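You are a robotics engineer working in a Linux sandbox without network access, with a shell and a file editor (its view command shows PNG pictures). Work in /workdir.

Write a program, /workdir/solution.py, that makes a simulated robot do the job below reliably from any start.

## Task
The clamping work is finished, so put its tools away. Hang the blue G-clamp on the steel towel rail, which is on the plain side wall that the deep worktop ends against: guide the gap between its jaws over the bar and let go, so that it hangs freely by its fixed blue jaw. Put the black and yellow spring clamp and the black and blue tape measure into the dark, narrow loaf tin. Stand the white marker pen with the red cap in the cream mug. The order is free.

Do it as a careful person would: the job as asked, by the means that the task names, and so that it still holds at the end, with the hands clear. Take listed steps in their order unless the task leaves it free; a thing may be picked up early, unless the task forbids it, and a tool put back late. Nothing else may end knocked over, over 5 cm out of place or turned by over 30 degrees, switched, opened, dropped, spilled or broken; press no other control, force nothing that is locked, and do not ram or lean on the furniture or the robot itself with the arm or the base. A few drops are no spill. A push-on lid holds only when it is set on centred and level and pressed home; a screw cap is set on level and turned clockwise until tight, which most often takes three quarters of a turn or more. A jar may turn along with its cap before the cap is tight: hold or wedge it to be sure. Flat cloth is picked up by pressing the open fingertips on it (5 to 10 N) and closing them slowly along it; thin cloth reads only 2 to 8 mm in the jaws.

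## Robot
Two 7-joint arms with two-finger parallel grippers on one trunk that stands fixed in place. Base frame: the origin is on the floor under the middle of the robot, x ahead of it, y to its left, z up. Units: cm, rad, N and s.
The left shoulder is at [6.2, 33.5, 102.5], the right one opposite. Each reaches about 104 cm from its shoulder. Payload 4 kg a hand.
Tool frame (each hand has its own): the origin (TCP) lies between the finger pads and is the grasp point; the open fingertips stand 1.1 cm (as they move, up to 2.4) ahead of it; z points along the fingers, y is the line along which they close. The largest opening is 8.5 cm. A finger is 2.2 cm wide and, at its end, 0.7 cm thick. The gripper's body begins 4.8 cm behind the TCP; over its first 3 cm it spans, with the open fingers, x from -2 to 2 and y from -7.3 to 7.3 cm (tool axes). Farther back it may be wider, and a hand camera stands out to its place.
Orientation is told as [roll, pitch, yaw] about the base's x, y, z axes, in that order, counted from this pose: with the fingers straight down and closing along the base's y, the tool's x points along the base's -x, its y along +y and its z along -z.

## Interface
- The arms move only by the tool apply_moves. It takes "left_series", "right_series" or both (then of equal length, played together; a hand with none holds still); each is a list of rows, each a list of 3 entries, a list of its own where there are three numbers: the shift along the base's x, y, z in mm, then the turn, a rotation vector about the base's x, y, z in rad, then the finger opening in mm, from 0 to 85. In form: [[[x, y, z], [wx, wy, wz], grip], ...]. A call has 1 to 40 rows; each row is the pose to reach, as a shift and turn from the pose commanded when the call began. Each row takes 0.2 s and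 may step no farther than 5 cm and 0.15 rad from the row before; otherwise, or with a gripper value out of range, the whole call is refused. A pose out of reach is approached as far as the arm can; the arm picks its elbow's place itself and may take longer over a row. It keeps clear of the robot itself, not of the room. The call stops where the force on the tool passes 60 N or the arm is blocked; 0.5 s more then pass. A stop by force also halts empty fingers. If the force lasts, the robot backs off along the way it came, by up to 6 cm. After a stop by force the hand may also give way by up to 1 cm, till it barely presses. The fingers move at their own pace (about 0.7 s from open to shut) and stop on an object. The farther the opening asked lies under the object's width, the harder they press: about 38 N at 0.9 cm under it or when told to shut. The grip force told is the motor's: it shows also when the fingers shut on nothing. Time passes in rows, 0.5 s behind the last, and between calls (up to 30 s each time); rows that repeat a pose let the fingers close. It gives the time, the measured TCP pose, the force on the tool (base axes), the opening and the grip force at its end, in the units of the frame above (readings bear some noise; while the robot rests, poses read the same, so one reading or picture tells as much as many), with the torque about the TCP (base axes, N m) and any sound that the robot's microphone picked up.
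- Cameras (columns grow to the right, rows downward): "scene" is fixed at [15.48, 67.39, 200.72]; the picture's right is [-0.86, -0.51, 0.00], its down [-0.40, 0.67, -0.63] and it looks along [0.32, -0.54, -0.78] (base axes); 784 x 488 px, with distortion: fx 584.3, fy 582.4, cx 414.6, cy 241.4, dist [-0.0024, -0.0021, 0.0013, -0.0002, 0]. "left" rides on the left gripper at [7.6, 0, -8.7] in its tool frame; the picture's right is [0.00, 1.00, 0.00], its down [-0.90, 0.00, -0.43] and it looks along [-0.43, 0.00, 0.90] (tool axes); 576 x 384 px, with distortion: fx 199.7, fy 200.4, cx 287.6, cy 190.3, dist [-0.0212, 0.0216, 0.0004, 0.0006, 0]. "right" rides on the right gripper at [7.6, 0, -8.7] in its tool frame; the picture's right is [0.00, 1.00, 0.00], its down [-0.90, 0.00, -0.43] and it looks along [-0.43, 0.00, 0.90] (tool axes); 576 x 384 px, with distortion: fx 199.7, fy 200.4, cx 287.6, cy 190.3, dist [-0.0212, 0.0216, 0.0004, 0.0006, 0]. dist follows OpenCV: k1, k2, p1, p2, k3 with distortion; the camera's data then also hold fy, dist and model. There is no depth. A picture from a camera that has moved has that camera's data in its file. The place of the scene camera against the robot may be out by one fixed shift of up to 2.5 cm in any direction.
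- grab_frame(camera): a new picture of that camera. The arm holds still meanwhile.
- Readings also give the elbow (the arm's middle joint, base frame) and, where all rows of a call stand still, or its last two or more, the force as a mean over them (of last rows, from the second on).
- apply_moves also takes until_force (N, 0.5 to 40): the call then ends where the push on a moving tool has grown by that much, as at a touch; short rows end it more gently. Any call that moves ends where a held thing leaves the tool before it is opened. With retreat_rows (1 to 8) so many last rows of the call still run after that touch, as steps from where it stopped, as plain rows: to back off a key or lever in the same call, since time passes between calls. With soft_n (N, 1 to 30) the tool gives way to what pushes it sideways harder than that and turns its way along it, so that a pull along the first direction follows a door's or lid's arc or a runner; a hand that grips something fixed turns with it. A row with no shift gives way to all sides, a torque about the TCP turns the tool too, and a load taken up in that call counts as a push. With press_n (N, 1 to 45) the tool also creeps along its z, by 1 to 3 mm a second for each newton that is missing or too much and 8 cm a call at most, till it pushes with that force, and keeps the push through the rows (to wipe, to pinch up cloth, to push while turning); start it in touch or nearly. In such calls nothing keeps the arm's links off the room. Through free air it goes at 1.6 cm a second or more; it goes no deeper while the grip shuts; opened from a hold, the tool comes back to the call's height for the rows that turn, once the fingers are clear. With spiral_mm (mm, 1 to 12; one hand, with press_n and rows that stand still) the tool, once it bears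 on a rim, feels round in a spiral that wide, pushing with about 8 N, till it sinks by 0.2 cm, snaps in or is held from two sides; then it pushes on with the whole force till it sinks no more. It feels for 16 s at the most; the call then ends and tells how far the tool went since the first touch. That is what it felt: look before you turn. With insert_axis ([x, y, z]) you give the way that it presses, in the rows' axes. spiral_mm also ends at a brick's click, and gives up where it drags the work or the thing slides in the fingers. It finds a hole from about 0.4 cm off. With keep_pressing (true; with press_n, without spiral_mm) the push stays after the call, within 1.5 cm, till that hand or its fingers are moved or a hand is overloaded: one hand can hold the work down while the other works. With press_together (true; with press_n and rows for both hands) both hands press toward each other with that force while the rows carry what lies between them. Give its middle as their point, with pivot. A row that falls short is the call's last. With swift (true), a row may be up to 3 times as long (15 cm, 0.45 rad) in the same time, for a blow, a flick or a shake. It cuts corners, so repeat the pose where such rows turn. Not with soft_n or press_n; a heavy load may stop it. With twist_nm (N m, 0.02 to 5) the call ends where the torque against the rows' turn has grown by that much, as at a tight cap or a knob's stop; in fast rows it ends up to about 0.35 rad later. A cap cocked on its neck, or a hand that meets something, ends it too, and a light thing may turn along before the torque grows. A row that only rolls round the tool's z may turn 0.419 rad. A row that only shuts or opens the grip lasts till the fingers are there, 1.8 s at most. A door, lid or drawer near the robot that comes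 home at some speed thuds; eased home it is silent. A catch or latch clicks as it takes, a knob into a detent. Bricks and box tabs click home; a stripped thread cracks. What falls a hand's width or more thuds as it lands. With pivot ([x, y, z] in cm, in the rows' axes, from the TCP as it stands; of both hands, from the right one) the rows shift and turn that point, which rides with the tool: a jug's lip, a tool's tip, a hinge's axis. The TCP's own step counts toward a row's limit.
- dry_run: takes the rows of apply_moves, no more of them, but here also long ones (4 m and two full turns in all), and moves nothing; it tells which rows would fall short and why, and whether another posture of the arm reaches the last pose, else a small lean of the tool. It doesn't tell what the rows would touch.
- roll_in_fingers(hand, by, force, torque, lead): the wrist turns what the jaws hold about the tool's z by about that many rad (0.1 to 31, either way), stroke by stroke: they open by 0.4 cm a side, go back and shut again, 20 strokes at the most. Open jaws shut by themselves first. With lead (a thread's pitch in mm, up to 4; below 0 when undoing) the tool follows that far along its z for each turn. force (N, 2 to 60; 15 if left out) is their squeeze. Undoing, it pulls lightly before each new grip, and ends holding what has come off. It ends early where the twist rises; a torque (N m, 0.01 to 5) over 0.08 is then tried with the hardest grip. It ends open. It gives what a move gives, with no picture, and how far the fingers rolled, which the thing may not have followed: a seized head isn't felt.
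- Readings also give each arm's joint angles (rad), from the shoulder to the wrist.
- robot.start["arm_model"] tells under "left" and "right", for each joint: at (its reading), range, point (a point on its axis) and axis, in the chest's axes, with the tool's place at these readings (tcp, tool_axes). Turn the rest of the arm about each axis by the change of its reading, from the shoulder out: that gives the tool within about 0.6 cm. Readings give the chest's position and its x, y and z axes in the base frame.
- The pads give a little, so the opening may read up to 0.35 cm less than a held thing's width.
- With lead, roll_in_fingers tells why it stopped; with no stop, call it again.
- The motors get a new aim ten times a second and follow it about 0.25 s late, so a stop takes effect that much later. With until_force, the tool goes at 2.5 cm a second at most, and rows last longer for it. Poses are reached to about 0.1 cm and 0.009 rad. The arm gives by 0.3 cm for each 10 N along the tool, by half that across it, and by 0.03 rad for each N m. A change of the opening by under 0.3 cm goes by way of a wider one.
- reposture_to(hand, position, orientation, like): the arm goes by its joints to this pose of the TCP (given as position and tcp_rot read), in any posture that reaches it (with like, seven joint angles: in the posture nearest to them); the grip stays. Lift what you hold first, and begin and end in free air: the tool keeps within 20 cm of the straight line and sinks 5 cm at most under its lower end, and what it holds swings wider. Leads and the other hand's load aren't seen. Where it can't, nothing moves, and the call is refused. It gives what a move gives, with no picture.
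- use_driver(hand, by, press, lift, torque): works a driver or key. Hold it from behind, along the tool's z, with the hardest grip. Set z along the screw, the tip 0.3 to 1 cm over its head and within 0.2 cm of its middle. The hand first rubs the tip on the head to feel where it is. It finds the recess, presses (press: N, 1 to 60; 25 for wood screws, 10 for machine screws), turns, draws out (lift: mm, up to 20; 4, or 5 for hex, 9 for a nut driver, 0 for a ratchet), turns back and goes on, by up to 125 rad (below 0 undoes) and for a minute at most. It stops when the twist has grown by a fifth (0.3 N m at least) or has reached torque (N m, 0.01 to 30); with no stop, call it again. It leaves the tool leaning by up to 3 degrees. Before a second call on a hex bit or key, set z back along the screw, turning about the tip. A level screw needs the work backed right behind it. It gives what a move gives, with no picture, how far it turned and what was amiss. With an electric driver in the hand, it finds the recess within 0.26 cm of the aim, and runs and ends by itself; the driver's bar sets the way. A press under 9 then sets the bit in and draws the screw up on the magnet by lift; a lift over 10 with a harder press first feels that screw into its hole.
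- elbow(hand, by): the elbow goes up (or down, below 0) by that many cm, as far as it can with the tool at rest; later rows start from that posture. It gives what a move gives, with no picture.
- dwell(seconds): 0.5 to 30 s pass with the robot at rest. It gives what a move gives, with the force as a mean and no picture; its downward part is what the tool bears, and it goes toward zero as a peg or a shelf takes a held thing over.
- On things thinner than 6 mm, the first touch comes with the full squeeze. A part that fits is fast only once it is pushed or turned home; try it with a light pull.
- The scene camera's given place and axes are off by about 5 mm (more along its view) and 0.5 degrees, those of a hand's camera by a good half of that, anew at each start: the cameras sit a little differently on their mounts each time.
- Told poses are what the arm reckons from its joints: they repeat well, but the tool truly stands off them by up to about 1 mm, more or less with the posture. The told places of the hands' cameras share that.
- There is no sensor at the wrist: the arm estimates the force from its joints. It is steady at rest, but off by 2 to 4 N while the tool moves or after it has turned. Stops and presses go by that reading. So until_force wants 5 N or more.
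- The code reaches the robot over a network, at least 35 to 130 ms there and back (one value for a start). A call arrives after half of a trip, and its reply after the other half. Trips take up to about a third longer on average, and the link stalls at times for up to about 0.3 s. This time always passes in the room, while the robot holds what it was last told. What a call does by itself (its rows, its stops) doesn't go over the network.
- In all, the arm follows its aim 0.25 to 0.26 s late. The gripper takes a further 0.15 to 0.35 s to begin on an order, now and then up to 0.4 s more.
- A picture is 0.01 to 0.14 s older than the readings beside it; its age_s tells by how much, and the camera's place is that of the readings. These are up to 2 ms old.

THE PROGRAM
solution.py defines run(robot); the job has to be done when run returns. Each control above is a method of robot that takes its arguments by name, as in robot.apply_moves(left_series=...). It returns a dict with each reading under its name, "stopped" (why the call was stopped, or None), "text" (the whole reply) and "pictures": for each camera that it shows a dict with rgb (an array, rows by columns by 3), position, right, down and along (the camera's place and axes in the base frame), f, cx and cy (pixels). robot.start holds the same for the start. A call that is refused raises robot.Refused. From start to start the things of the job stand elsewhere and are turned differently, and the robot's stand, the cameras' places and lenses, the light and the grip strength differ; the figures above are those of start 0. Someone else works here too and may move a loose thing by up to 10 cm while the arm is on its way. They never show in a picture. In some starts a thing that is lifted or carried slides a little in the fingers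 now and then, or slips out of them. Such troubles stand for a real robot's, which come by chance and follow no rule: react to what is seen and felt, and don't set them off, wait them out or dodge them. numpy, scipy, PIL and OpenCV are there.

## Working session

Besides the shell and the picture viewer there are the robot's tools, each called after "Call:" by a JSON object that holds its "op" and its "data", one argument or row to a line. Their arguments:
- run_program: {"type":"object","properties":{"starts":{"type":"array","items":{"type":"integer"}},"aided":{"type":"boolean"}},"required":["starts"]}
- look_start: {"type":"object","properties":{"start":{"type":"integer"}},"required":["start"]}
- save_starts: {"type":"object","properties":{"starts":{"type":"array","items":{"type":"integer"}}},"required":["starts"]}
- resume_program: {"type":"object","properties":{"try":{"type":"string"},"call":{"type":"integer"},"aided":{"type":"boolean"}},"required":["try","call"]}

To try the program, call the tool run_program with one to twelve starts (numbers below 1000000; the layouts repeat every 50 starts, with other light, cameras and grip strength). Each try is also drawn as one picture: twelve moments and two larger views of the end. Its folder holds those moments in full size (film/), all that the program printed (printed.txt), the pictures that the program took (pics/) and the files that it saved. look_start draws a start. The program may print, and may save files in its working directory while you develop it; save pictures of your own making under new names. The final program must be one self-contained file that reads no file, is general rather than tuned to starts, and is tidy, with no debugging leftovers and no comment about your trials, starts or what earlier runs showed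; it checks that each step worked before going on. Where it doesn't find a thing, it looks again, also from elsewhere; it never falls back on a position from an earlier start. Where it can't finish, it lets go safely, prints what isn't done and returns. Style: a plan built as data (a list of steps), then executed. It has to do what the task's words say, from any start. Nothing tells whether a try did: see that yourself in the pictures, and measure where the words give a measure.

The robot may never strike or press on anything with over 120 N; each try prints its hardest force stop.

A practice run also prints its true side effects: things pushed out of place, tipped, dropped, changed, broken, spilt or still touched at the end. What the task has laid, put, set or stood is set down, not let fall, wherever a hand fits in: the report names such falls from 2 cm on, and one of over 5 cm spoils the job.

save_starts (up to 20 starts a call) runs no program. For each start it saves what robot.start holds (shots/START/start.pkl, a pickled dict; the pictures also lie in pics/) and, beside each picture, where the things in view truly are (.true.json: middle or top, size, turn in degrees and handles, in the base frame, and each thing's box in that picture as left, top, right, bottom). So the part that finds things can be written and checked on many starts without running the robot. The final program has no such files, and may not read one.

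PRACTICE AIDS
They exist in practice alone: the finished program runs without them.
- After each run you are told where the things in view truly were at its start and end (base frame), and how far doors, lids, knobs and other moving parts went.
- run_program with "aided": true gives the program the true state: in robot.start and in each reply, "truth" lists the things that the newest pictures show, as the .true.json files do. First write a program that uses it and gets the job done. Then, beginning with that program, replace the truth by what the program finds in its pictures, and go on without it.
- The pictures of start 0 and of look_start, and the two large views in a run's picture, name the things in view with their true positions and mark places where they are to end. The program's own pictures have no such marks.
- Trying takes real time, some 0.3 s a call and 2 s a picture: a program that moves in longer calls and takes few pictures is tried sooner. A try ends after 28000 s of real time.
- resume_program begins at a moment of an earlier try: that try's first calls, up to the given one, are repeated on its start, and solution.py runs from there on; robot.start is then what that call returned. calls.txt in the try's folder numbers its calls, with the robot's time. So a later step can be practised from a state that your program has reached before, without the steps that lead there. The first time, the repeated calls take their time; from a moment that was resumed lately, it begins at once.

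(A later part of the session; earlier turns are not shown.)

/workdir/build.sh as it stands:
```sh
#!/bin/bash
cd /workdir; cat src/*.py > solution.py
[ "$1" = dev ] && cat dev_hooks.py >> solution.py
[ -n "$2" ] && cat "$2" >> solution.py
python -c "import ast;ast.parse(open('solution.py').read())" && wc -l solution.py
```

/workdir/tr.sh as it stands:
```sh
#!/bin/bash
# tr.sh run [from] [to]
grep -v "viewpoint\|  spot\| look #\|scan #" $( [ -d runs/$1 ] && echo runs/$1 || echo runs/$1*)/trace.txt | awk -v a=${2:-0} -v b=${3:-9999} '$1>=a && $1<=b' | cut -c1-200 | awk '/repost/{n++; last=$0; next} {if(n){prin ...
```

Call:
{"op": "run_program", "data": {
  "starts": [331,337,305,326,317,321,302,308,312,318,328,330],
  "aided": true
}}

```text
start 331: the program ran to its end; ended at 522 s after 197 calls; force stops 0; side effects: none; picture: runs/038_start331/film.png
truly, at the start (base frame, cm): spring clamp middle [62.1, 19.5, 91.2], turned -45.0 degrees; loaf tin middle [62.9, 34.6, 93.5], turned -45.0 degrees; tape measure middle [45.6, 28.3, 93.3], turned 132.0 degrees; marker pen middle [41.2, 40.4, 90.9], turned -54.0 degrees; mug top [35.6, 58.8, 90.7], turned 64.0 degrees; g clamp middle [84.3, 2.4, 91.3], turned 171.0 degrees; towel rail top [79.5, -58.3, 110.7], turned -45.0 degrees
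truly, at the end (base frame, cm): spring clamp middle [59.9, 35.9, 91.6], turned 129.0 degrees; loaf tin middle [62.9, 34.7, 93.5], turned -45.0 degrees; tape measure middle [69.0, 28.2, 93.7], turned 46.0 degrees; marker pen middle [36.8, 57.5, 97.3], turned -37.0 degrees; g clamp middle [80.0, -58.5, 103.2], turned -48.0 degrees; towel rail top [79.5, -58.3, 110.7], turned -45.0 degrees
truly, parts that move: meter dial turns from 0 (shut) to 165 (open) degrees: 0 at the start, 0 to 0 on the way, 0 at the end; top tool drawer slides from 0 (shut) to 420 (open) mm: 0 at the start, 0 to 0 on the way, 0 at the end; second tool drawer slides from 0 (shut) to 420 (open) mm: 0 at the start, 0 to 0 on the way, 0 at the end; spare battery release button turns from 0 (shut) to 14 (open) degrees: -0 at the start, -0 to -0 on the way, -0 at the end
put the spring clamp into the loaf tin: the spring clamp is no longer where it was
All the tools are put away.
sim time 522 pictures 45

start 337: the program ran to its end; ended at 395 s after 163 calls; force stops 0; side effects: none; picture: runs/038_start337/film.png
truly, at the start (base frame, cm): spring clamp middle [62.1, 19.5, 91.2], turned -45.0 degrees; loaf tin middle [62.9, 34.7, 93.5], turned -45.0 degrees; tape measure middle [52.0, 29.4, 93.3], turned 166.0 degrees; marker pen middle [41.3, 36.4, 90.9], turned 88.0 degrees; mug top [31.9, 58.3, 90.7], turned 102.0 degrees; g clamp middle [82.3, 5.7, 91.3], turned 111.0 degrees; towel rail top [79.6, -58.3, 110.7], turned -45.0 degrees; 13 amp fuse middle [59.3, 50.5, 90.3], turned 35.0 degrees; mug middle [31.5, 60.1, 94.7], turned 102.0 degrees
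truly, at the end (base frame, cm): spring clamp middle [65.4, 34.2, 91.6], turned -49.0 degrees; loaf tin middle [63.0, 34.7, 93.5], turned -45.0 degrees; tape measure middle [56.4, 40.7, 93.7], turned -133.0 degrees; marker pen middle [31.2, 58.9, 97.4], turned 123.0 degrees; g clamp middle [79.7, -58.9, 103.2], turned -44.0 degrees; towel rail top [79.6, -58.3, 110.7], turned -45.0 degrees; mug middle [31.5, 60.1, 94.7], turned 102.0 degrees
truly, parts that move: spare battery release button turns from 0 (shut) to 14 (open) degrees: -0 at the start, -0 to -0 on the way, -0 at the end; top tool drawer slides from 0 (shut) to 420 (open) mm: 0 at the start, 0 to 0 on the way, 0 at the end; second tool drawer slides from 0 (shut) to 420 (open) mm: 0 at the start, 0 to 0 on the way, 0 at the end; meter dial turns from 0 (shut) to 165 (open) degrees: 0 at the start, 0 to 0 on the way, 0 at the end; spray bottle trigger turns from 0 (shut) to 20 (open) degrees: -0 at the start, -0 to -0 on the way, -0 at the end
All the tools are put away.
sim time 395 pictures 40

start 305: the program ran to its end; ended at 539 s after 206 calls; force stops 0; side effects: none; picture: runs/038_start305/film.png
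truly, at the start (base frame, cm): spring clamp middle [64.3, 22.5, 91.2], turned -158.0 degrees; loaf tin middle [55.8, 41.7, 93.5], turned -45.0 degrees; tape measure middle [33.0, 41.8, 93.3], turned -128.0 degrees; marker pen middle [39.0, 54.6, 90.9], turned -154.0 degrees; mug top [25.7, 67.3, 90.7], turned 176.0 degrees; g clamp middle [79.7, 8.3, 91.3], turned -24.0 degrees; towel rail top [72.5, -51.2, 110.7], turned -45.0 degrees; 13 amp fuse middle [52.2, 57.6, 90.3], turned 35.0 degrees
truly, at the end (base frame, cm): spring clamp middle [59.5, 41.7, 91.6], turned -42.0 degrees; loaf tin middle [55.9, 41.7, 93.5], turned -45.0 degrees; tape measure middle [49.8, 47.5, 93.7], turned -134.0 degrees; marker pen middle [27.2, 67.1, 97.1], turned -5.0 degrees; g clamp middle [72.4, -52.0, 103.2], turned -48.0 degrees; towel rail top [72.5, -51.2, 110.7], turned -45.0 degrees
truly, parts that move: spare battery release button turns from 0 (shut) to 14 (open) degrees: -0 at the start, -0 to -0 on the way, -0 at the end; cleaning cupboard left door turns from 0 (shut) to 100 (open) degrees: 0 at the start, 0 to 0 on the way, 0 at the end; top tool drawer slides from 0 (shut) to 420 (open) mm: 0 at the start, 0 to 0 on the way, 0 at the end; meter dial turns from 0 (shut) to 165 (open) degrees: 0 at the start, 0 to 0 on the way, 0 at the end; spray bottle trigger turns from 0 (shut) to 20 (open) degrees: -0 at the start, -0 to -0 on the way, -0 at the end
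All the tools are put away.
sim time 539 pictures 44

start 326: the program ran to its end; ended at 496 s after 210 calls; force stops 0; side effects: none; picture: runs/038_start326/film.png
truly, at the start (base frame, cm): spring clamp middle [55.0, 33.6, 91.2], turned -45.0 degrees; loaf tin middle [55.8, 48.8, 93.5], turned -45.0 degrees; tape measure middle [37.3, 48.7, 93.3], turned 114.0 degrees; marker pen middle [22.1, 66.3, 90.9], turned 27.0 degrees; mug top [37.7, 68.5, 90.7], turned -141.0 degrees; g clamp middle [66.4, 23.6, 91.3], turned 47.0 degrees; towel rail top [72.5, -44.2, 110.7], turned -45.0 degrees
truly, at the end (base frame, cm): spring clamp middle [51.6, 48.8, 91.6], turned 126.0 degrees; loaf tin middle [54.7, 47.5, 93.5], turned -50.0 degrees; tape measure middle [59.9, 40.4, 93.7], turned 40.0 degrees; marker pen middle [37.5, 68.5, 97.4], turned 28.0 degrees; mug top [37.7, 68.5, 90.7], turned -141.0 degrees; g clamp middle [63.2, -54.4, 103.2], turned -61.0 degrees; towel rail top [72.5, -44.2, 110.7], turned -45.0 degrees
truly, parts that move: spare battery release button turns from 0 (shut) to 14 (open) degrees: -0 at the start, -0 to -0 on the way, -0 at the end; meter dial turns from 0 (shut) to 165 (open) degrees: 0 at the start, 0 to 0 on the way, 0 at the end; top tool drawer slides from 0 (shut) to 420 (open) mm: 0 at the start, 0 to 0 on the way, 0 at the end; spray bottle trigger turns from 0 (shut) to 20 (open) degrees: -0 at the start, -0 to -0 on the way, -0 at the end
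put the spring clamp into the loaf tin: the loaf tin is no longer where it was
stand the marker pen in the mug: the marker pen is no longer where it was
All the tools are put away.
sim time 496 pictures 53

start 317: the program ran to its end; ended at 547 s after 216 calls; force stops 0; side effects: none; picture: runs/038_start317/film.png
truly, at the start (base frame, cm): spring clamp middle [66.4, 13.9, 91.2], turned 145.0 degrees; loaf tin middle [62.9, 34.7, 93.5], turned -45.0 degrees; tape measure middle [49.5, 33.2, 93.3], turned -39.0 degrees; marker pen middle [45.2, 41.6, 90.9], turned 53.0 degrees; mug top [41.9, 54.0, 90.7], turned -45.0 degrees; g clamp middle [86.8, -1.9, 91.3], turned 114.0 degrees; towel rail top [79.6, -58.3, 110.7], turned -45.0 degrees; mug middle [43.2, 52.7, 94.7], turned -45.0 degrees; 13 amp fuse middle [59.3, 50.5, 90.3], turned 35.0 degrees
truly, at the end (base frame, cm): spring clamp middle [66.8, 29.7, 91.7], turned 128.0 degrees; loaf tin middle [65.9, 32.0, 93.5], turned -41.0 degrees; tape measure middle [59.3, 35.9, 94.0], turned 60.0 degrees; marker pen middle [41.9, 55.9, 97.4], turned 59.0 degrees; g clamp middle [79.8, -58.8, 103.2], turned -39.0 degrees; towel rail top [79.6, -58.3, 110.7], turned -45.0 degrees; mug middle [43.2, 52.7, 94.7], turned -45.0 degrees
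truly, parts that move: spare battery release button turns from 0 (shut) to 14 (open) degrees: -0 at the start, -0 to -0 on the way, -0 at the end; meter dial turns from 0 (shut) to 165 (open) degrees: 0 at the start, 0 to 0 on the way, 0 at the end; cleaning cupboard left door turns from 0 (shut) to 100 (open) degrees: 0 at the start, 0 to 0 on the way, 0 at the end; top tool drawer slides from 0 (shut) to 420 (open) mm: 0 at the start, 0 to 0 on the way, 0 at the end; second tool drawer slides from 0 (shut) to 420 (open) mm: 0 at the start, 0 to 0 on the way, 0 at the end; spray bottle trigger turns from 0 (shut) to 20 (open) degrees: -0 at the start, -0 to -0 on the way, -0 at the end
put the spring clamp into the loaf tin: the spring clamp is no longer where it was
put the tape measure into the loaf tin: the loaf tin is no longer where it was
All the tools are put away.
sim time 546 pictures 55

start 321: the program ran to its end; ended at 460 s after 174 calls; force stops 0; side effects: none; picture: runs/038_start321/film.png
truly, at the start (base frame, cm): spring clamp middle [62.7, -10.2, 91.2], turned -90.0 degrees; loaf tin middle [74.0, 0.0, 93.5], turned -90.0 degrees; tape measure middle [63.4, 6.0, 93.3], turned -79.0 degrees; marker pen middle [61.5, 35.5, 90.9], turned 92.0 degrees; mug top [73.1, 35.3, 90.7], turned -74.0 degrees; g clamp middle [68.3, -35.9, 91.3], turned -113.0 degrees; towel rail top [20.0, -77.5, 110.7], turned -90.0 degrees
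truly, at the end (base frame, cm): spring clamp middle [73.8, 3.4, 91.6], turned 82.0 degrees; loaf tin middle [74.9, 0.2, 93.5], turned -93.0 degrees; tape measure middle [74.8, -8.6, 93.7], turned -2.0 degrees; marker pen middle [73.9, 36.3, 97.0], turned 62.0 degrees; mug top [73.1, 35.3, 90.7], turned -74.0 degrees; g clamp middle [25.5, -78.1, 103.2], turned 95.0 degrees; towel rail top [20.0, -77.5, 110.7], turned -90.0 degrees
truly, parts that move: spare battery release button turns from 0 (shut) to 14 (open) degrees: -0 at the start, -0 to -0 on the way, -0 at the end; meter dial turns from 0 (shut) to 165 (open) degrees: 0 at the start, 0 to 0 on the way, 0 at the end; top tool drawer slides from 0 (shut) to 420 (open) mm: 0 at the start, 0 to 0 on the way, 0 at the end
All the tools are put away.
sim time 460 pictures 41

start 302: the program ran to its end; ended at 541 s after 209 calls; force stops 0; side effects: none; picture: runs/038_start302/film.png
truly, at the start (base frame, cm): spring clamp middle [77.7, -0.1, 91.2], turned -90.0 degrees; loaf tin middle [89.0, 10.0, 93.5], turned -90.0 degrees; tape measure middle [76.0, 17.3, 93.3], turned 46.0 degrees; marker pen middle [76.3, 46.8, 90.9], turned -120.0 degrees; g clamp middle [83.9, -27.1, 91.3], turned -123.0 degrees; towel rail top [35.0, -67.5, 110.7], turned -90.0 degrees
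truly, at the end (base frame, cm): spring clamp middle [88.8, 12.1, 91.7], turned 86.0 degrees; loaf tin middle [88.8, 10.0, 93.5], turned -88.0 degrees; tape measure middle [88.6, 2.5, 93.7], turned 1.0 degrees; marker pen middle [87.4, 50.1, 97.4], turned -26.0 degrees; g clamp middle [20.3, -68.0, 103.2], turned -83.0 degrees; towel rail top [35.0, -67.5, 110.7], turned -90.0 degrees
truly, parts that move: spare battery release button turns from 0 (shut) to 14 (open) degrees: -0 at the start, -0 to -0 on the way, -0 at the end; meter dial turns from 0 (shut) to 165 (open) degrees: 0 at the start, 0 to 0 on the way, 0 at the end; top tool drawer slides from 0 (shut) to 420 (open) mm: 0 at the start, 0 to 0 on the way, 0 at the end; second tool drawer slides from 0 (shut) to 420 (open) mm: 0 at the start, 0 to 0 on the way, 0 at the end; spray bottle trigger turns from 0 (shut) to 20 (open) degrees: -0 at the start, -0 to -0 on the way, -0 at the end
stand the marker pen in the mug: the marker pen is no longer where it was
All the tools are put away.
sim time 541 pictures 52

start 308: the program ran to its end; ended at 545 s after 222 calls; force stops 0; side effects: none; picture: runs/038_start308/film.png
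truly, at the start (base frame, cm): spring clamp middle [44.4, 37.2, 91.2], turned -45.0 degrees; loaf tin middle [45.3, 52.3, 93.5], turned -45.0 degrees; tape measure middle [28.6, 47.5, 93.3], turned -177.0 degrees; marker pen middle [6.2, 69.5, 90.9], turned 119.0 degrees; mug top [22.3, 73.5, 90.7], turned 165.0 degrees; g clamp middle [65.6, 23.6, 91.3], turned 63.0 degrees; towel rail top [61.9, -40.7, 110.7], turned -45.0 degrees; 13 amp fuse middle [41.6, 68.2, 90.3], turned 35.0 degrees; flat bit middle [60.1, 52.6, 90.3], turned -5.0 degrees; mug middle [20.5, 73.9, 94.7], turned 165.0 degrees; left batten screw middle [68.9, 44.9, 93.2], turned -45.0 degrees; scorched heating element middle [56.3, 68.3, 91.4], turned -75.0 degrees
truly, at the end (base frame, cm): spring clamp middle [45.7, 56.1, 91.7], turned -44.0 degrees; loaf tin middle [46.1, 52.3, 93.5], turned -43.0 degrees; tape measure middle [52.0, 48.2, 93.7], turned 47.0 degrees; marker pen middle [21.9, 74.0, 97.4], turned 51.0 degrees; g clamp middle [72.9, -30.1, 103.2], turned -79.0 degrees; towel rail top [61.9, -40.7, 110.7], turned -45.0 degrees
truly, parts that move: meter dial turns from 0 (shut) to 165 (open) degrees: 0 at the start, 0 to 0 on the way, 0 at the end; top tool drawer slides from 0 (shut) to 420 (open) mm: 0 at the start, 0 to 0 on the way, 0 at the end; second tool drawer slides from 0 (shut) to 420 (open) mm: 0 at the start, 0 to 0 on the way, 0 at the end; spare battery release button turns from 0 (shut) to 14 (open) degrees: -0 at the start, -0 to -0 on the way, -0 at the end; spray bottle trigger turns from 0 (shut) to 20 (open) degrees: -0 at the start, -0 to -0 on the way, -0 at the end
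put the tape measure into the loaf tin: the left hand met something 2.3 cm before its aim
stand the marker pen in the mug: the marker pen is no longer where it was
All the tools are put away.
sim time 545 pictures 51

start 312: the program ran to its end; ended at 438 s after 180 calls; force stops 0; side effects: none; picture: runs/038_start312/film.png
truly, at the start (base frame, cm): spring clamp middle [67.7, -10.1, 91.2], turned -90.0 degrees; loaf tin middle [79.0, 0.0, 93.5], turned -90.0 degrees; tape measure middle [74.6, 18.0, 93.3], turned 88.0 degrees; marker pen middle [73.5, 27.0, 90.9], turned -22.0 degrees; mug top [80.7, 37.8, 90.7], turned 104.0 degrees; g clamp middle [71.8, -34.7, 91.3], turned 112.0 degrees; towel rail top [25.0, -77.5, 110.7], turned -90.0 degrees
truly, at the end (base frame, cm): spring clamp middle [78.2, 2.4, 91.6], turned 81.0 degrees; loaf tin middle [78.9, 0.0, 93.5], turned -90.0 degrees; tape measure middle [78.4, -8.8, 93.7], turned 177.0 degrees; marker pen middle [81.5, 36.6, 97.2], turned -63.0 degrees; mug top [80.7, 37.8, 90.7], turned 104.0 degrees; g clamp middle [18.8, -78.0, 103.2], turned -118.0 degrees; towel rail top [25.0, -77.5, 110.7], turned -90.0 degrees
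truly, parts that move: spare battery release button turns from 0 (shut) to 14 (open) degrees: -0 at the start, -0 to -0 on the way, -0 at the end; meter dial turns from 0 (shut) to 165 (open) degrees: 0 at the start, 0 to 0 on the way, 0 at the end; top tool drawer slides from 0 (shut) to 420 (open) mm: 0 at the start, 0 to 0 on the way, 0 at the end
stand the marker pen in the mug: the marker pen is no longer where it was
All the tools are put away.
sim time 438 pictures 46

start 318: the program ran to its end; ended at 522 s after 190 calls; force stops 0; side effects: none; picture: runs/038_start318/film.png
truly, at the start (base frame, cm): spring clamp middle [47.9, 40.7, 91.2], turned -45.0 degrees; loaf tin middle [48.8, 55.9, 93.5], turned -45.0 degrees; tape measure middle [34.8, 53.9, 93.3], turned -49.0 degrees; marker pen middle [17.6, 79.9, 90.9], turned -20.0 degrees; g clamp middle [66.7, 26.4, 91.3], turned 3.0 degrees; towel rail top [65.4, -37.1, 110.7], turned -45.0 degrees; mug middle [32.6, 67.3, 94.7], turned 52.0 degrees; 13 amp fuse middle [45.1, 71.7, 90.3], turned 35.0 degrees; flat bit middle [63.6, 56.2, 90.3], turned -5.0 degrees
truly, at the end (base frame, cm): spring clamp middle [45.4, 57.0, 91.6], turned 132.0 degrees; loaf tin middle [48.7, 56.0, 93.5], turned -45.0 degrees; tape measure middle [55.2, 50.0, 93.7], turned -135.0 degrees; marker pen middle [31.4, 65.7, 97.4], turned -11.0 degrees; g clamp middle [73.6, -29.7, 103.2], turned 116.0 degrees; towel rail top [65.4, -37.1, 110.7], turned -45.0 degrees
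truly, parts that move: spare battery release button turns from 0 (shut) to 14 (open) degrees: -0 at the start, -0 to -0 on the way, -0 at the end; meter dial turns from 0 (shut) to 165 (open) degrees: 0 at the start, 0 to 0 on the way, 0 at the end; top tool drawer slides from 0 (shut) to 420 (open) mm: 0 at the start, 0 to 0 on the way, 0 at the end
All the tools are put away.
sim time 522 pictures 42

start 328: the program ran to its end; ended at 515 s after 207 calls; force stops 0; side effects: none; picture: runs/038_start328/film.png
truly, at the start (base frame, cm): spring clamp middle [44.4, 44.2, 91.2], turned -45.0 degrees; loaf tin middle [45.3, 59.4, 93.5], turned -45.0 degrees; tape measure middle [29.0, 51.1, 93.3], turned 132.0 degrees; marker pen middle [23.1, 69.7, 90.9], turned 57.0 degrees; g clamp middle [65.1, 31.9, 91.3], turned 65.0 degrees; towel rail top [61.9, -33.6, 110.7], turned -45.0 degrees; flat bit middle [60.1, 59.7, 90.3], turned -5.0 degrees; left batten screw middle [68.9, 52.0, 93.2], turned -45.0 degrees; 13 amp fuse middle [41.6, 75.3, 90.3], turned 35.0 degrees
truly, at the end (base frame, cm): spring clamp middle [46.0, 56.7, 91.6], turned 128.0 degrees; loaf tin middle [45.3, 58.4, 93.5], turned -43.0 degrees; tape measure middle [38.4, 63.7, 93.7], turned 50.0 degrees; marker pen middle [6.6, 76.1, 97.4], turned 166.0 degrees; g clamp middle [66.8, -29.3, 103.2], turned -72.0 degrees; towel rail top [61.9, -33.6, 110.7], turned -45.0 degrees
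truly, parts that move: spare battery release button turns from 0 (shut) to 14 (open) degrees: -0 at the start, -0 to -0 on the way, -0 at the end; top tool drawer slides from 0 (shut) to 420 (open) mm: 0 at the start, 0 to 0 on the way, 0 at the end; meter dial turns from 0 (shut) to 165 (open) degrees: 0 at the start, 0 to 0 on the way, 0 at the end; cleaning cupboard left door turns from 0 (shut) to 100 (open) degrees: 0 at the start, 0 to 0 on the way, 0 at the end; spray bottle trigger turns from 0 (shut) to 20 (open) degrees: -0 at the start, -0 to -0 on the way, -0 at the end
put the tape measure into the loaf tin: the loaf tin is no longer where it was
hang the G-clamp on the towel rail: the left hand met something 0.5 cm before its aim
All the tools are put away.
sim time 515 pictures 54

start 330: the program ran to its end; ended at 407 s after 161 calls; force stops 0; side effects: none; picture: runs/038_start330/film.png
truly, at the start (base frame, cm): spring clamp middle [62.7, -10.1, 91.2], turned -90.0 degrees; loaf tin middle [74.0, 0.0, 93.5], turned -90.0 degrees; tape measure middle [60.4, 9.1, 93.3], turned -167.0 degrees; marker pen middle [64.7, 33.1, 90.9], turned 91.0 degrees; mug top [58.2, 18.4, 90.7], turned -7.0 degrees; g clamp middle [65.0, -33.3, 91.3], turned 176.0 degrees; towel rail top [20.0, -77.5, 110.7], turned -90.0 degrees; mug middle [60.0, 18.2, 94.7], turned -7.0 degrees
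truly, at the end (base frame, cm): spring clamp middle [72.7, 3.2, 91.6], turned 83.0 degrees; loaf tin middle [73.6, 0.2, 93.5], turned -88.0 degrees; tape measure middle [73.5, -8.6, 93.7], turned -179.0 degrees; marker pen middle [58.3, 18.6, 97.4], turned 70.0 degrees; g clamp middle [20.7, -78.0, 103.2], turned -87.0 degrees; towel rail top [20.0, -77.5, 110.7], turned -90.0 degrees
truly, parts that move: top tool drawer slides from 0 (shut) to 420 (open) mm: 0 at the start, 0 to 0 on the way, 0 at the end; spare battery release button turns from 0 (shut) to 14 (open) degrees: -0 at the start, -0 to -0 on the way, -0 at the end
All the tools are put away.
sim time 407 pictures 43
```

```bash
cd /workdir && ./build.sh && for r in 038_start317 038_start308 038_start328 038_start326; do echo == $r; ./tr.sh $r | grep -n -B7 '!!!!!' | grep -v "All the tools" | cut -c1-170 | head -26; done
```

```text
2576 solution.py
== 038_start317
16- 48.6 21 ===== put the spring clamp into the loaf tin
17- 48.6 43 best grasp spring clamp left c5.1 lean26 w1.5
18- 48.6 43 PICK spring clamp left c5.1 lean26 w1.5 at[-1.9 2.7 0.4] z[-0.4 0.09 -0.91] y[0.22 0.97 0. ] bite0.54
19- 79.9 43 repost l (67.0 12.1 104.9 y-52) w8.50/0 F [-1. 3. -3.] x4
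20- 82.6 44 mv l (67.0 12.2 105.0 y-52) w3.56/0 F [-1. 3. -2.] 
21- 86.4 44 mv l (64.7 13.7 97.4 y-55) w3.56/0 F [-1. 0. 1.] 
22- 86.4 44 confirm #9l spring clamp False
23: 86.4 44 !!!!! put the spring clamp into the loaf tin: the spring clamp is no longer where it was
--
65- 227.3 122 mv l (50.4 34.3 99.0 y-40) w3.36/22 F [-1. -0. -5.] 
66- 229.0 122 mv l (50.5 34.2 107.9 y-40) w3.36/22 F [-1. 0. -4.] 
67- 229.0 122 fit_load #21l d0.94 at[-0.5 -0. 1.2] z[ 0.16 0. -0.99] y[-0. -1. -0.]
68- 229.0 126 PLACE loaf tin left c2.2 lean21 w3.4 (57.6 40.0 94.3 y44)
69- 245.2 127 repost r (67.5 7.5 110.3 y9) w8.50/0 F [-3. 2. -3.] x4
70- 245.2 127 fit_load #22l #23r d2.58 at[0.1 0. 3.7] z[ 0.13 0. -0.99] y[-0. -1. 0.]
71- 245.2 128 confirm #22l #23r loaf tin False
72: 245.2 128 !!!!! put the tape measure into the loaf tin: the loaf tin is no longer where it was
--
170- 522.0 182 mv r (63.0 -55.4 104.4 y-70) w8.50/0 F [-0. 1. -1.] 
171- 535.4 185 repost r (74.4 -42.3 102.8 y20) w8.50/0 F [0. 0. 7.] x5
172- 535.4 185 at_home #54r G-clamp True (79.6 -59.8 102.9 y-26) (79.6 -59.8 102.9 y-26) m0.86 v1.00 o0.52
173- 535.4 185 ===== True
174- 535.4 185 ===== take the hands clear
175- 546.5 185 repost r (30.9 -32.9 130.7 y91) w8.50/0 F [1. 2. 5.] x3
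176- 546.5 185 ===== True
== 038_start308
62- 211.4 71 confirm #21l #22r loaf tin True
63- 211.4 73 PLACE loaf tin left c1.2 lean14 w3.2 (51.1 47.7 94.7 y136)
64- 215.1 73 mv l (50.7 48.1 108.4 y136) w3.20/28 F [ 2. -1. -2.] 
65- 217.3 73 mv l (50.7 48.2 104.5 y136) w3.20/29 F [-1. 0. -3.] 
66- 219.4 73 mv l (50.6 48.1 100.8 y136) w3.20/28 F [-1. 0. -4.] 
67- 223.5 73 dwell after: stopped in row 17 (left hand): the force on the tool changed by as much as was asked; the commanded pose now lies on the row's line, as far alon
68- 224.9 73 mv l (50.7 48.2 98.0 y136) w3.20/28 F [ 1. -0. -2.] 
69: 224.9 73 !!!!! put the tape measure into the loaf tin: the left hand met something 2.3 cm before its aim
--
91- 275.4 84 ===== stand the marker pen in the mug
92- 275.4 85 best grasp marker pen left c1.5 lean12 w1.8
93- 275.4 85 PICK marker pen left c1.5 lean12 w1.8 at[4.6 0. 0.2] z[-0.21 -0. -0.98] y[ 0. -1. -0.] bite0.85
94- 289.2 85 repost l (3.5 73.9 104.6 y117) w8.50/0 F [-0. -2. 2.] x5
95- 291.8 86 mv l (3.5 73.9 104.6 y117) w3.78/0 F [-1. -2. 2.] 
96- 295.3 86 mv l (3.5 74.8 97.4 y117) w3.78/0 F [ 0. 0. -2.] 
97- 295.3 87 confirm #32l marker pen False
98: 295.3 87 !!!!! stand the marker pen in the mug: the marker pen is no longer where it was
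--
178- 529.2 138 mv l (58.2 -20.5 102.6 y70) w8.50/0 F [-0. -2. -0.] 
179- 536.7 139 repost l (65.7 -13.5 107.1 y28) w8.50/0 F [ 1. -4. 1.] x2
180- 536.7 140 at_home #50l G-clamp True (73.3 -29.8 103.4 y103) (73.3 -29.8 103.4 y103) m0.89 v1.00 o0.55
181- 536.7 140 ===== True
182- 536.7 140 ===== take the hands clear
183- 544.9 140 repost l (30.9 32.9 130.6 y-91) w8.50/0 F [ 0. -2. 3.] x3
184- 544.9 140 ===== True
== 038_start328
60- 230.4 71 mv l (32.7 54.1 99.3 y134) w3.21/34 F [ 0. -0. 0.] 
61- 232.1 71 mv l (32.7 54.0 107.9 y134) w3.21/35 F [-1. -0. -1.] 
62- 232.1 71 fit_load #22l d0.75 at[0.3 0. 0.6] z[ 0.44 0. -0.9 ] y[ 0. -1. 0.]
63- 232.1 74 PLACE loaf tin left c2.5 lean28 w3.2 (40.1 61.2 93.8 y132)
64- 247.1 76 repost r (49.0 32.0 113.2 y9) w8.50/0 F [-0. -2. -2.] x5
65- 247.1 76 fit_load #23l #24r d0.69 at[0.2 0. 1. ] z[ 0.38 -0. -0.92] y[ 0. -1. 0.]
66- 247.1 76 confirm #23l #24r loaf tin False
67: 247.1 76 !!!!! put the tape measure into the loaf tin: the loaf tin is no longer where it was
--
131- 443.1 118 repost l (57.9 -22.0 101.9 y-103) w2.32/35 F [-1. -3. -2.] x12
132- 443.1 119 fit_load #45l #46r d0.73 at[-3.6 0.1 -0.3] z[-0.1 -0.6 -0.79] y[-0.99 0.1 0.05]
133- 443.1 120 PLACE towel rail left c2.6 lean80 w2.3 (66.9 -30.0 102.8 y-45)
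134- 447.3 120 mv l (58.2 -21.9 101.8 y-107) w2.32/35 F [-2. -3. -3.] 
135- 449.3 120 mv l (60.8 -24.4 101.5 y-108) w2.32/34 F [ 0. 1. -5.] 
136- 452.8 120 dwell after: stopped in row 7 (left hand): the force on the tool changed by as much as was asked; the commanded pose now lies on the row's line, as far alo
137- 454.2 120 mv l (65.2 -29.0 101.1 y-107) w2.35/35 F [-2. -0. -4.] 
138: 454.2 120 !!!!! hang the G-clamp on the towel rail: the left hand met something 0.5 cm before its aim
--
159- 491.8 131 mv l (52.5 -19.8 102.6 y-110) w8.48/0 F [1. 2. 0.] 
160- 500.6 133 repost l (57.1 -12.7 106.2 y9) w8.48/0 F [ 3. 10. -3.] x2
161- 500.6 133 at_home #53l G-clamp True (66.8 -28.9 102.8 y-72) (66.8 -28.9 102.8 y-72) m0.91 v1.00 o0.58
162- 500.6 133 ===== True
163- 500.6 133 ===== take the hands clear
164- 515.4 133 repost l (30.9 32.8 130.6 y-91) w8.48/0 F [ 2. 6. -1.] x4
165- 515.4 133 ===== True
== 038_start326
30- 107.5 51 PLACE loaf tin left c4.7 lean32 w1.6 (54.7 51.3 93.2 y127)
31- 107.5 59 HANDOVER None
32- 121.5 60 repost l (71.4 24.3 121.5 y25) w1.57/22 F [-2. -0. -2.] x1
33- 121.5 60 REFUSED left from [-0.141, 0.237, -0.11, 1.58, -0.944, 0.466, 0.646] to [-0.09, 0.22, -0.13, 1.57, -1.78, -0.19, 0.6] other [0.024, -0.25, 0.017, 1.25, 0.002
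34- 138.1 61 repost r (48.4 21.3 107.2 y164) w8.50/0 F [ 1. -2. -1.] x7
35- 138.1 61 fit_load #12l #13r d0.79 at[-2.2 -2.7 0.3] z[ 0.18 0.04 -0.98] y[ 0.22 -0.97 0. ]
36- 138.1 62 confirm #12l #13r loaf tin False
37: 138.1 62 !!!!! put the spring clamp into the loaf tin: the loaf tin is no longer where it was
--
86- 273.7 96 ===== stand the marker pen in the mug
87- 273.7 98 best grasp marker pen left c2.9 lean12 w1.8
88- 273.7 98 PICK marker pen left c2.9 lean12 w1.8 at[ 4.6 -0. 0.4] z[ 0. 0. -1.] y[ 0. -1. 0.] bite0.37
89- 295.1 99 repost l (25.7 69.1 104.8 y26) w8.50/0 F [ 1. 0. -1.] x7
90- 297.7 100 mv l (25.7 69.1 104.8 y26) w3.85/0 F [ 1. -1. -2.] 
91- 301.2 100 mv l (25.4 70.0 97.6 y26) w3.85/0 F [-1. 1. 1.] 
92- 301.2 100 confirm #34l marker pen False
93: 301.2 100 !!!!! stand the marker pen in the mug: the marker pen is no longer where it was
--
161- 489.2 133 mv l (30.9 32.9 130.6 y-91) w8.50/0 F [ 1. 1. -0.] 
162- 491.7 134 repost r (55.8 -38.7 112.3 y44) w8.50/0 F [-0. 1. -1.] x1
163- 491.7 134 at_home #52r G-clamp True (63.0 -55.4 103.0 y-93) (63.0 -55.4 103.0 y-93) m0.84 v1.00 o0.49
164- 491.7 134 ===== True
165- 491.7 134 ===== take the hands clear
166- 495.8 134 repost r (30.9 -32.9 130.6 y91) w8.50/0 F [ 3. -3. -2.] x2
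167- 495.8 134 ===== True
```

```bash
cd /workdir && rm -rf src_039 && cp -r src src_039 && grep -c "development hooks" solution.py; python lint.py | grep -v "unused local"; md5sum solution.py; head -12 solution.py
```

```text
0
[]
28114969096176dc8222c6b689954355  solution.py
"""Puts the clamping tools away: G-clamp on the towel rail, spring clamp and tape measure in the loaf tin, marker
pen in the mug.

The things are found by fitting their shapes to the cameras' pictures, first roughly with the scene camera and then
from near by with the hands' cameras. Grasps, places and ways are chosen from a model of the arms and the room. PLAN,
at the end, lists the steps; each one is checked by sight and touch, and is tried again if it did not work.

Lengths are in cm, angles in rad. A pose is a 4 x 4 matrix in the base frame.
"""
from dataclasses import dataclass, field, replace
from itertools import islice
```

Call:
{"op": "run_program", "data": {
  "starts": [40,41,42,43,44,45,46,47,48,49],
  "aided": false
}}

```text
start 40: the program ran to its end; ended at 467 s after 190 calls; force stops 1, the hardest at 65 N; side effects: none; picture: runs/039_start40/film.png
truly, at the start (base frame, cm): spring clamp middle [55.8, 32.5, 91.2], turned -122.0 degrees; loaf tin middle [48.8, 55.9, 93.5], turned -45.0 degrees; tape measure middle [34.7, 51.8, 93.3], turned 40.0 degrees; marker pen middle [25.9, 58.8, 90.9], turned 50.0 degrees; g clamp middle [70.8, 24.4, 91.3], turned -26.0 degrees; towel rail top [65.4, -37.1, 110.7], turned -45.0 degrees; flat bit middle [63.6, 56.2, 90.3], turned -5.0 degrees; 13 amp fuse middle [45.1, 71.7, 90.3], turned 35.0 degrees
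truly, at the end (base frame, cm): spring clamp middle [48.5, 59.9, 91.6], turned -40.0 degrees; loaf tin middle [48.8, 55.9, 93.5], turned -45.0 degrees; tape measure middle [54.1, 50.7, 93.7], turned 44.0 degrees; marker pen middle [11.6, 81.3, 97.4], turned 152.0 degrees; g clamp middle [73.3, -29.9, 103.2], turned -70.0 degrees; towel rail top [65.4, -37.1, 110.7], turned -45.0 degrees
truly, parts that move: spare battery release button turns from 0 (shut) to 14 (open) degrees: -0 at the start, -0 to -0 on the way, -0 at the end; top tool drawer slides from 0 (shut) to 420 (open) mm: 0 at the start, 0 to 0 on the way, 0 at the end; second tool drawer slides from 0 (shut) to 420 (open) mm: 0 at the start, 0 to 0 on the way, 0 at the end; meter dial turns from 0 (shut) to 165 (open) degrees: 0 at the start, 0 to 0 on the way, 0 at the end; spray bottle trigger turns from 0 (shut) to 20 (open) degrees: -0 at the start, -0 to -0 on the way, -0 at the end
locate the towel rail: the right arm was stopped on its way and went back
hang the G-clamp on the towel rail: the left hand ended 1.7 cm and 0.02 rad off its aim
All the tools are put away.

start 41: the program ran to its end; ended at 460 s after 187 calls; force stops 0; side effects: none; picture: runs/039_start41/film.png
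truly, at the start (base frame, cm): spring clamp middle [62.1, 19.5, 91.2], turned -45.0 degrees; loaf tin middle [62.9, 34.6, 93.5], turned -45.0 degrees; tape measure middle [51.6, 25.4, 93.3], turned 44.0 degrees; marker pen middle [29.3, 55.4, 90.9], turned -121.0 degrees; mug top [38.7, 37.1, 90.7], turned -49.0 degrees; g clamp middle [88.3, 1.5, 91.3], turned -137.0 degrees; towel rail top [79.5, -58.3, 110.7], turned -45.0 degrees; mug middle [39.9, 35.8, 94.7], turned -49.0 degrees
truly, at the end (base frame, cm): spring clamp middle [60.5, 36.2, 91.6], turned 128.0 degrees; loaf tin middle [63.3, 35.0, 93.5], turned -46.0 degrees; tape measure middle [69.1, 28.2, 93.7], turned 43.0 degrees; marker pen middle [38.9, 36.7, 97.4], turned -56.0 degrees; g clamp middle [80.1, -58.5, 103.2], turned -60.0 degrees; towel rail top [79.5, -58.3, 110.7], turned -45.0 degrees; mug middle [39.9, 35.8, 94.7], turned -49.0 degrees
truly, parts that move: spare battery release button turns from 0 (shut) to 14 (open) degrees: -0 at the start, -0 to -0 on the way, -0 at the end; meter dial turns from 0 (shut) to 165 (open) degrees: 0 at the start, 0 to 0 on the way, 0 at the end; top tool drawer slides from 0 (shut) to 420 (open) mm: 0 at the start, 0 to 0 on the way, 0 at the end; spray bottle trigger turns from 0 (shut) to 20 (open) degrees: -0 at the start, -0 to -0 on the way, -0 at the end
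All the tools are put away.

start 42: the program ran to its end; ended at 494 s after 196 calls; force stops 0; side effects: none; picture: runs/039_start42/film.png
truly, at the start (base frame, cm): spring clamp middle [44.4, 44.2, 91.2], turned -45.0 degrees; loaf tin middle [45.3, 59.4, 93.5], turned -45.0 degrees; tape measure middle [27.4, 72.7, 93.3], turned 47.0 degrees; marker pen middle [9.2, 75.1, 90.9], turned 107.0 degrees; mug top [17.0, 86.1, 90.7], turned 5.0 degrees; g clamp middle [64.1, 31.0, 91.3], turned -74.0 degrees; towel rail top [61.9, -33.6, 110.7], turned -45.0 degrees
truly, at the end (base frame, cm): spring clamp middle [42.5, 60.6, 91.6], turned 129.0 degrees; loaf tin middle [45.6, 59.3, 93.5], turned -44.0 degrees; tape measure middle [50.9, 53.4, 93.7], turned 45.0 degrees; marker pen middle [15.6, 86.8, 97.2], turned 161.0 degrees; g clamp middle [72.1, -24.0, 103.2], turned -68.0 degrees; towel rail top [61.9, -33.6, 110.7], turned -45.0 degrees
truly, parts that move: spare battery release button turns from 0 (shut) to 14 (open) degrees: -0 at the start, -0 to -0 on the way, -0 at the end; top tool drawer slides from 0 (shut) to 420 (open) mm: 0 at the start, 0 to 0 on the way, 0 at the end; meter dial turns from 0 (shut) to 165 (open) degrees: 0 at the start, 0 to 0 on the way, 0 at the end; cleaning cupboard left door turns from 0 (shut) to 100 (open) degrees: 0 at the start, 0 to 0 on the way, 0 at the end
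All the tools are put away.

start 43: the program ran to its end; ended at 500 s after 199 calls; force stops 0; side effects: none; picture: runs/039_start43/film.png
truly, at the start (base frame, cm): spring clamp middle [57.7, -0.2, 91.2], turned -90.0 degrees; loaf tin middle [69.0, 10.0, 93.5], turned -90.0 degrees; tape measure middle [64.3, 31.2, 93.3], turned -70.0 degrees; marker pen middle [66.1, 42.5, 90.9], turned -130.0 degrees; mug top [54.3, 48.0, 90.7], turned -94.0 degrees; g clamp middle [60.6, -31.3, 91.3], turned -126.0 degrees; towel rail top [15.0, -67.5, 110.7], turned -90.0 degrees
truly, at the end (base frame, cm): spring clamp middle [68.3, 6.9, 91.6], turned 88.0 degrees; loaf tin middle [69.3, 10.0, 93.5], turned -89.0 degrees; tape measure middle [68.4, 16.3, 93.7], turned 7.0 degrees; marker pen middle [54.5, 48.1, 97.4], turned -41.0 degrees; mug top [54.3, 48.0, 90.7], turned -94.0 degrees; g clamp middle [16.3, -68.2, 103.3], turned 123.0 degrees; towel rail top [15.0, -67.5, 110.7], turned -90.0 degrees
truly, parts that move: spray bottle trigger turns from 0 (shut) to 20 (open) degrees: -0 at the start, -0 to -0 on the way, -0 at the end; spare battery release button turns from 0 (shut) to 14 (open) degrees: -0 at the start, -0 to -0 on the way, -0 at the end; top tool drawer slides from 0 (shut) to 420 (open) mm: 0 at the start, 0 to 0 on the way, 0 at the end; meter dial turns from 0 (shut) to 165 (open) degrees: 0 at the start, 0 to 0 on the way, 0 at the end; cleaning cupboard left door turns from 0 (shut) to 100 (open) degrees: 0 at the start, 0 to 0 on the way, 0 at the end
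All the tools are put away.

start 44: the program ran to its end; ended at 484 s after 191 calls; force stops 0; side effects: none; picture: runs/039_start44/film.png
truly, at the start (base frame, cm): spring clamp middle [82.7, 4.8, 91.2], turned -90.0 degrees; loaf tin middle [94.0, 15.0, 93.5], turned -90.0 degrees; tape measure middle [79.1, 21.7, 93.3], turned 77.0 degrees; marker pen middle [81.5, 44.4, 90.9], turned -144.0 degrees; mug top [81.5, 55.5, 90.7], turned 78.0 degrees; g clamp middle [89.7, -20.5, 91.3], turned -165.0 degrees; towel rail top [40.0, -62.5, 110.7], turned -90.0 degrees
truly, at the end (base frame, cm): spring clamp middle [81.4, -1.2, 91.2], turned -119.0 degrees; loaf tin middle [94.4, 15.1, 93.5], turned -92.0 degrees; tape measure middle [94.6, 19.3, 93.7], turned 1.0 degrees; marker pen middle [81.9, 55.6, 97.4], turned -40.0 degrees; mug top [81.5, 55.5, 90.7], turned 78.0 degrees; g clamp middle [50.6, -62.8, 103.2], turned -130.0 degrees; towel rail top [40.0, -62.5, 110.7], turned -90.0 degrees
truly, parts that move: top tool drawer slides from 0 (shut) to 420 (open) mm: 0 at the start, 0 to 0 on the way, 0 at the end; spare battery release button turns from 0 (shut) to 14 (open) degrees: -0 at the start, -0 to -0 on the way, -0 at the end; second tool drawer slides from 0 (shut) to 420 (open) mm: 0 at the start, 0 to 0 on the way, 0 at the end; meter dial turns from 0 (shut) to 165 (open) degrees: 0 at the start, 0 to 0 on the way, 0 at the end; spray bottle trigger turns from 0 (shut) to 20 (open) degrees: -0 at the start, -0 to -0 on the way, -0 at the end
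put the spring clamp into the loaf tin: the fingers shut to 0.0 cm where the spring clamp should be 1.5 cm wide
put the spring clamp into the loaf tin: the left hand has no way to the loaf tin in this grasp
put the spring clamp into the loaf tin: no grasp of the spring clamp leads to the loaf tin
put the spring clamp into the loaf tin: no grasp of the spring clamp leads to the loaf tin
Not done: put the spring clamp into the loaf tin

start 45: the program ran to its end; ended at 530 s after 209 calls; force stops 0; side effects: none; picture: runs/039_start45/film.png
truly, at the start (base frame, cm): spring clamp middle [51.5, 37.2, 91.2], turned -45.0 degrees; loaf tin middle [52.3, 52.3, 93.5], turned -45.0 degrees; tape measure middle [34.1, 68.9, 93.3], turned 36.0 degrees; marker pen middle [31.8, 50.9, 90.9], turned 105.0 degrees; mug top [17.1, 79.5, 90.7], turned -130.0 degrees; g clamp middle [71.8, 24.5, 91.3], turned 10.0 degrees; towel rail top [69.0, -40.6, 110.7], turned -45.0 degrees; 13 amp fuse middle [48.7, 68.2, 90.3], turned 35.0 degrees; flat bit middle [67.1, 52.6, 90.3], turned -5.0 degrees
truly, at the end (base frame, cm): spring clamp middle [49.6, 53.4, 91.6], turned 128.0 degrees; loaf tin middle [52.3, 52.3, 93.5], turned -45.0 degrees; tape measure middle [58.8, 46.4, 93.7], turned -134.0 degrees; marker pen middle [17.4, 79.4, 97.4], turned 137.0 degrees; g clamp middle [79.2, -31.1, 103.2], turned -55.0 degrees; towel rail top [69.0, -40.6, 110.7], turned -45.0 degrees
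truly, parts that move: spare battery release button turns from 0 (shut) to 14 (open) degrees: -0 at the start, -0 to -0 on the way, -0 at the end; meter dial turns from 0 (shut) to 165 (open) degrees: 0 at the start, 0 to 0 on the way, 0 at the end; top tool drawer slides from 0 (shut) to 420 (open) mm: 0 at the start, 0 to 0 on the way, 0 at the end; second tool drawer slides from 0 (shut) to 420 (open) mm: 0 at the start, 0 to 0 on the way, 0 at the end; cleaning cupboard left door turns from 0 (shut) to 100 (open) degrees: 0 at the start, 0 to 0 on the way, 0 at the end
put the tape measure into the loaf tin: the tape measure left the fingers
All the tools are put away.

start 46: the program ran to its end; ended at 518 s after 194 calls; force stops 0; side effects: none; picture: runs/039_start46/film.png
truly, at the start (base frame, cm): spring clamp middle [40.9, 40.7, 91.2], turned -45.0 degrees; loaf tin middle [41.7, 55.9, 93.5], turned -45.0 degrees; tape measure middle [25.8, 52.7, 93.3], turned 39.0 degrees; marker pen middle [9.7, 77.1, 90.9], turned 104.0 degrees; mug top [22.3, 66.7, 90.7], turned -159.0 degrees; g clamp middle [64.6, 22.3, 91.3], turned -25.0 degrees; towel rail top [58.3, -37.1, 110.7], turned -45.0 degrees; flat bit middle [56.5, 56.1, 90.3], turned -5.0 degrees; left batten screw middle [65.4, 48.4, 93.2], turned -45.0 degrees; mug middle [20.6, 66.0, 94.7], turned -159.0 degrees; 13 amp fuse middle [38.1, 71.7, 90.3], turned 35.0 degrees; middle batten screw middle [73.2, 40.7, 93.2], turned -45.0 degrees; support batten middle [73.2, 40.7, 92.2], turned -45.0 degrees
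truly, at the end (base frame, cm): spring clamp middle [42.5, 53.2, 91.7], turned 130.0 degrees; loaf tin middle [41.7, 55.9, 93.5], turned -45.0 degrees; tape measure middle [36.4, 60.0, 93.7], turned 52.0 degrees; marker pen middle [21.2, 68.3, 97.4], turned 129.0 degrees; g clamp middle [69.2, -26.8, 103.2], turned -76.0 degrees; towel rail top [58.3, -37.1, 110.7], turned -45.0 degrees
truly, parts that move: spare battery release button turns from 0 (shut) to 14 (open) degrees: -0 at the start, -0 to -0 on the way, -0 at the end; top tool drawer slides from 0 (shut) to 420 (open) mm: 0 at the start, 0 to 0 on the way, 0 at the end; driver trigger slides from 0 (shut) to 8 (open) mm: -0 at the start, -0 to -0 on the way, -0 at the end
All the tools are put away.

start 47: the program ran to its end; ended at 597 s after 232 calls; force stops 0; side effects: none; picture: runs/039_start47/film.png
truly, at the start (base frame, cm): spring clamp middle [61.1, 21.2, 91.2], turned -123.0 degrees; loaf tin middle [55.9, 41.7, 93.5], turned -45.0 degrees; tape measure middle [48.7, 25.9, 93.3], turned 132.0 degrees; marker pen middle [17.3, 59.8, 90.9], turned 84.0 degrees; mug top [35.3, 59.8, 90.7], turned -72.0 degrees; g clamp middle [75.9, 8.6, 91.3], turned -40.0 degrees; towel rail top [72.5, -51.3, 110.7], turned -45.0 degrees; mug middle [35.8, 58.1, 94.7], turned -72.0 degrees; 13 amp fuse middle [52.2, 57.6, 90.3], turned 35.0 degrees
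truly, at the end (base frame, cm): spring clamp middle [56.0, 45.2, 91.6], turned -44.0 degrees; loaf tin middle [55.6, 42.4, 93.5], turned -43.0 degrees; tape measure middle [61.7, 36.2, 93.7], turned -137.0 degrees; marker pen middle [35.1, 59.7, 97.4], turned 103.0 degrees; g clamp middle [73.1, -51.4, 103.2], turned -45.0 degrees; towel rail top [72.5, -51.3, 110.7], turned -45.0 degrees
truly, parts that move: spare battery release button turns from 0 (shut) to 14 (open) degrees: -0 at the start, -0 to -0 on the way, -0 at the end; cleaning cupboard left door turns from 0 (shut) to 100 (open) degrees: 0 at the start, 0 to 0 on the way, 0 at the end; top tool drawer slides from 0 (shut) to 420 (open) mm: 0 at the start, 0 to 0 on the way, 0 at the end; meter dial turns from 0 (shut) to 165 (open) degrees: 0 at the start, 0 to 0 on the way, 0 at the end
hang the G-clamp on the towel rail: the G-clamp left the fingers
hang the G-clamp on the towel rail: the G-clamp left the fingers
All the tools are put away.

start 48: the program ran to its end; ended at 428 s after 188 calls; force stops 0; side effects: none; picture: runs/039_start48/film.png
truly, at the start (base frame, cm): spring clamp middle [62.1, 19.5, 91.2], turned -45.0 degrees; loaf tin middle [62.9, 34.7, 93.5], turned -45.0 degrees; tape measure middle [47.6, 31.4, 93.3], turned -55.0 degrees; marker pen middle [28.3, 61.5, 90.9], turned -176.0 degrees; mug top [38.1, 53.1, 90.7], turned 16.0 degrees; g clamp middle [85.0, 1.2, 91.3], turned -42.0 degrees; towel rail top [79.6, -58.3, 110.7], turned -45.0 degrees; mug middle [39.8, 53.6, 94.7], turned 16.0 degrees
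truly, at the end (base frame, cm): spring clamp middle [66.2, 33.5, 91.6], turned -49.0 degrees; loaf tin middle [63.0, 34.6, 93.5], turned -45.0 degrees; tape measure middle [57.1, 39.7, 93.7], turned -134.0 degrees; marker pen middle [38.1, 54.8, 97.2], turned 91.0 degrees; mug top [38.1, 53.1, 90.7], turned 16.0 degrees; g clamp middle [72.9, -65.8, 103.2], turned -81.0 degrees; towel rail top [79.6, -58.3, 110.7], turned -45.0 degrees; mug middle [39.8, 53.6, 94.7], turned 16.0 degrees
truly, parts that move: spare battery release button turns from 0 (shut) to 14 (open) degrees: -0 at the start, -0 to -0 on the way, -0 at the end; meter dial turns from 0 (shut) to 165 (open) degrees: 0 at the start, 0 to 0 on the way, 0 at the end; top tool drawer slides from 0 (shut) to 420 (open) mm: 0 at the start, 0 to 0 on the way, 0 at the end; cleaning cupboard left door turns from 0 (shut) to 100 (open) degrees: 0 at the start, 0 to 0 on the way, 0 at the end
All the tools are put away.

start 49: the program ran to its end; ended at 628 s after 250 calls; force stops 0; side effects: none; picture: runs/039_start49/film.png
truly, at the start (base frame, cm): spring clamp middle [51.5, 44.2, 91.2], turned -45.0 degrees; loaf tin middle [52.3, 59.4, 93.5], turned -45.0 degrees; tape measure middle [39.9, 56.2, 93.3], turned -18.0 degrees; marker pen middle [19.0, 87.1, 90.9], turned -115.0 degrees; g clamp middle [71.8, 32.3, 91.3], turned -33.0 degrees; towel rail top [68.9, -33.6, 110.7], turned -45.0 degrees; mug middle [27.7, 64.1, 94.7], turned -4.0 degrees
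truly, at the end (base frame, cm): spring clamp middle [49.2, 60.2, 91.6], turned 132.0 degrees; loaf tin middle [52.3, 59.4, 93.5], turned -45.0 degrees; tape measure middle [58.2, 52.7, 93.7], turned 44.0 degrees; marker pen middle [26.2, 63.3, 97.4], turned 119.0 degrees; g clamp middle [77.3, -25.8, 103.2], turned -72.0 degrees; towel rail top [68.9, -33.6, 110.7], turned -45.0 degrees
truly, parts that move: spare battery release button turns from 0 (shut) to 14 (open) degrees: -0 at the start, -0 to -0 on the way, -0 at the end; top tool drawer slides from 0 (shut) to 420 (open) mm: 0 at the start, 0 to 0 on the way, 0 at the end; meter dial turns from 0 (shut) to 165 (open) degrees: 0 at the start, 0 to 0 on the way, 0 at the end; second tool drawer slides from 0 (shut) to 420 (open) mm: 0 at the start, 0 to 0 on the way, 0 at the end; spray bottle trigger turns from 0 (shut) to 20 (open) degrees: -0 at the start, -0 to -0 on the way, -0 at the end; cleaning cupboard left door turns from 0 (shut) to 100 (open) degrees: 0 at the start, 0 to 0 on the way, 0 at the end
put the spring clamp into the loaf tin: the spring clamp is no longer where it was
put the spring clamp into the loaf tin: the left hand met something 4.9 cm before its aim
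hang the G-clamp on the towel rail: the left hand met something 1.2 cm before its aim
All the tools are put away.
```

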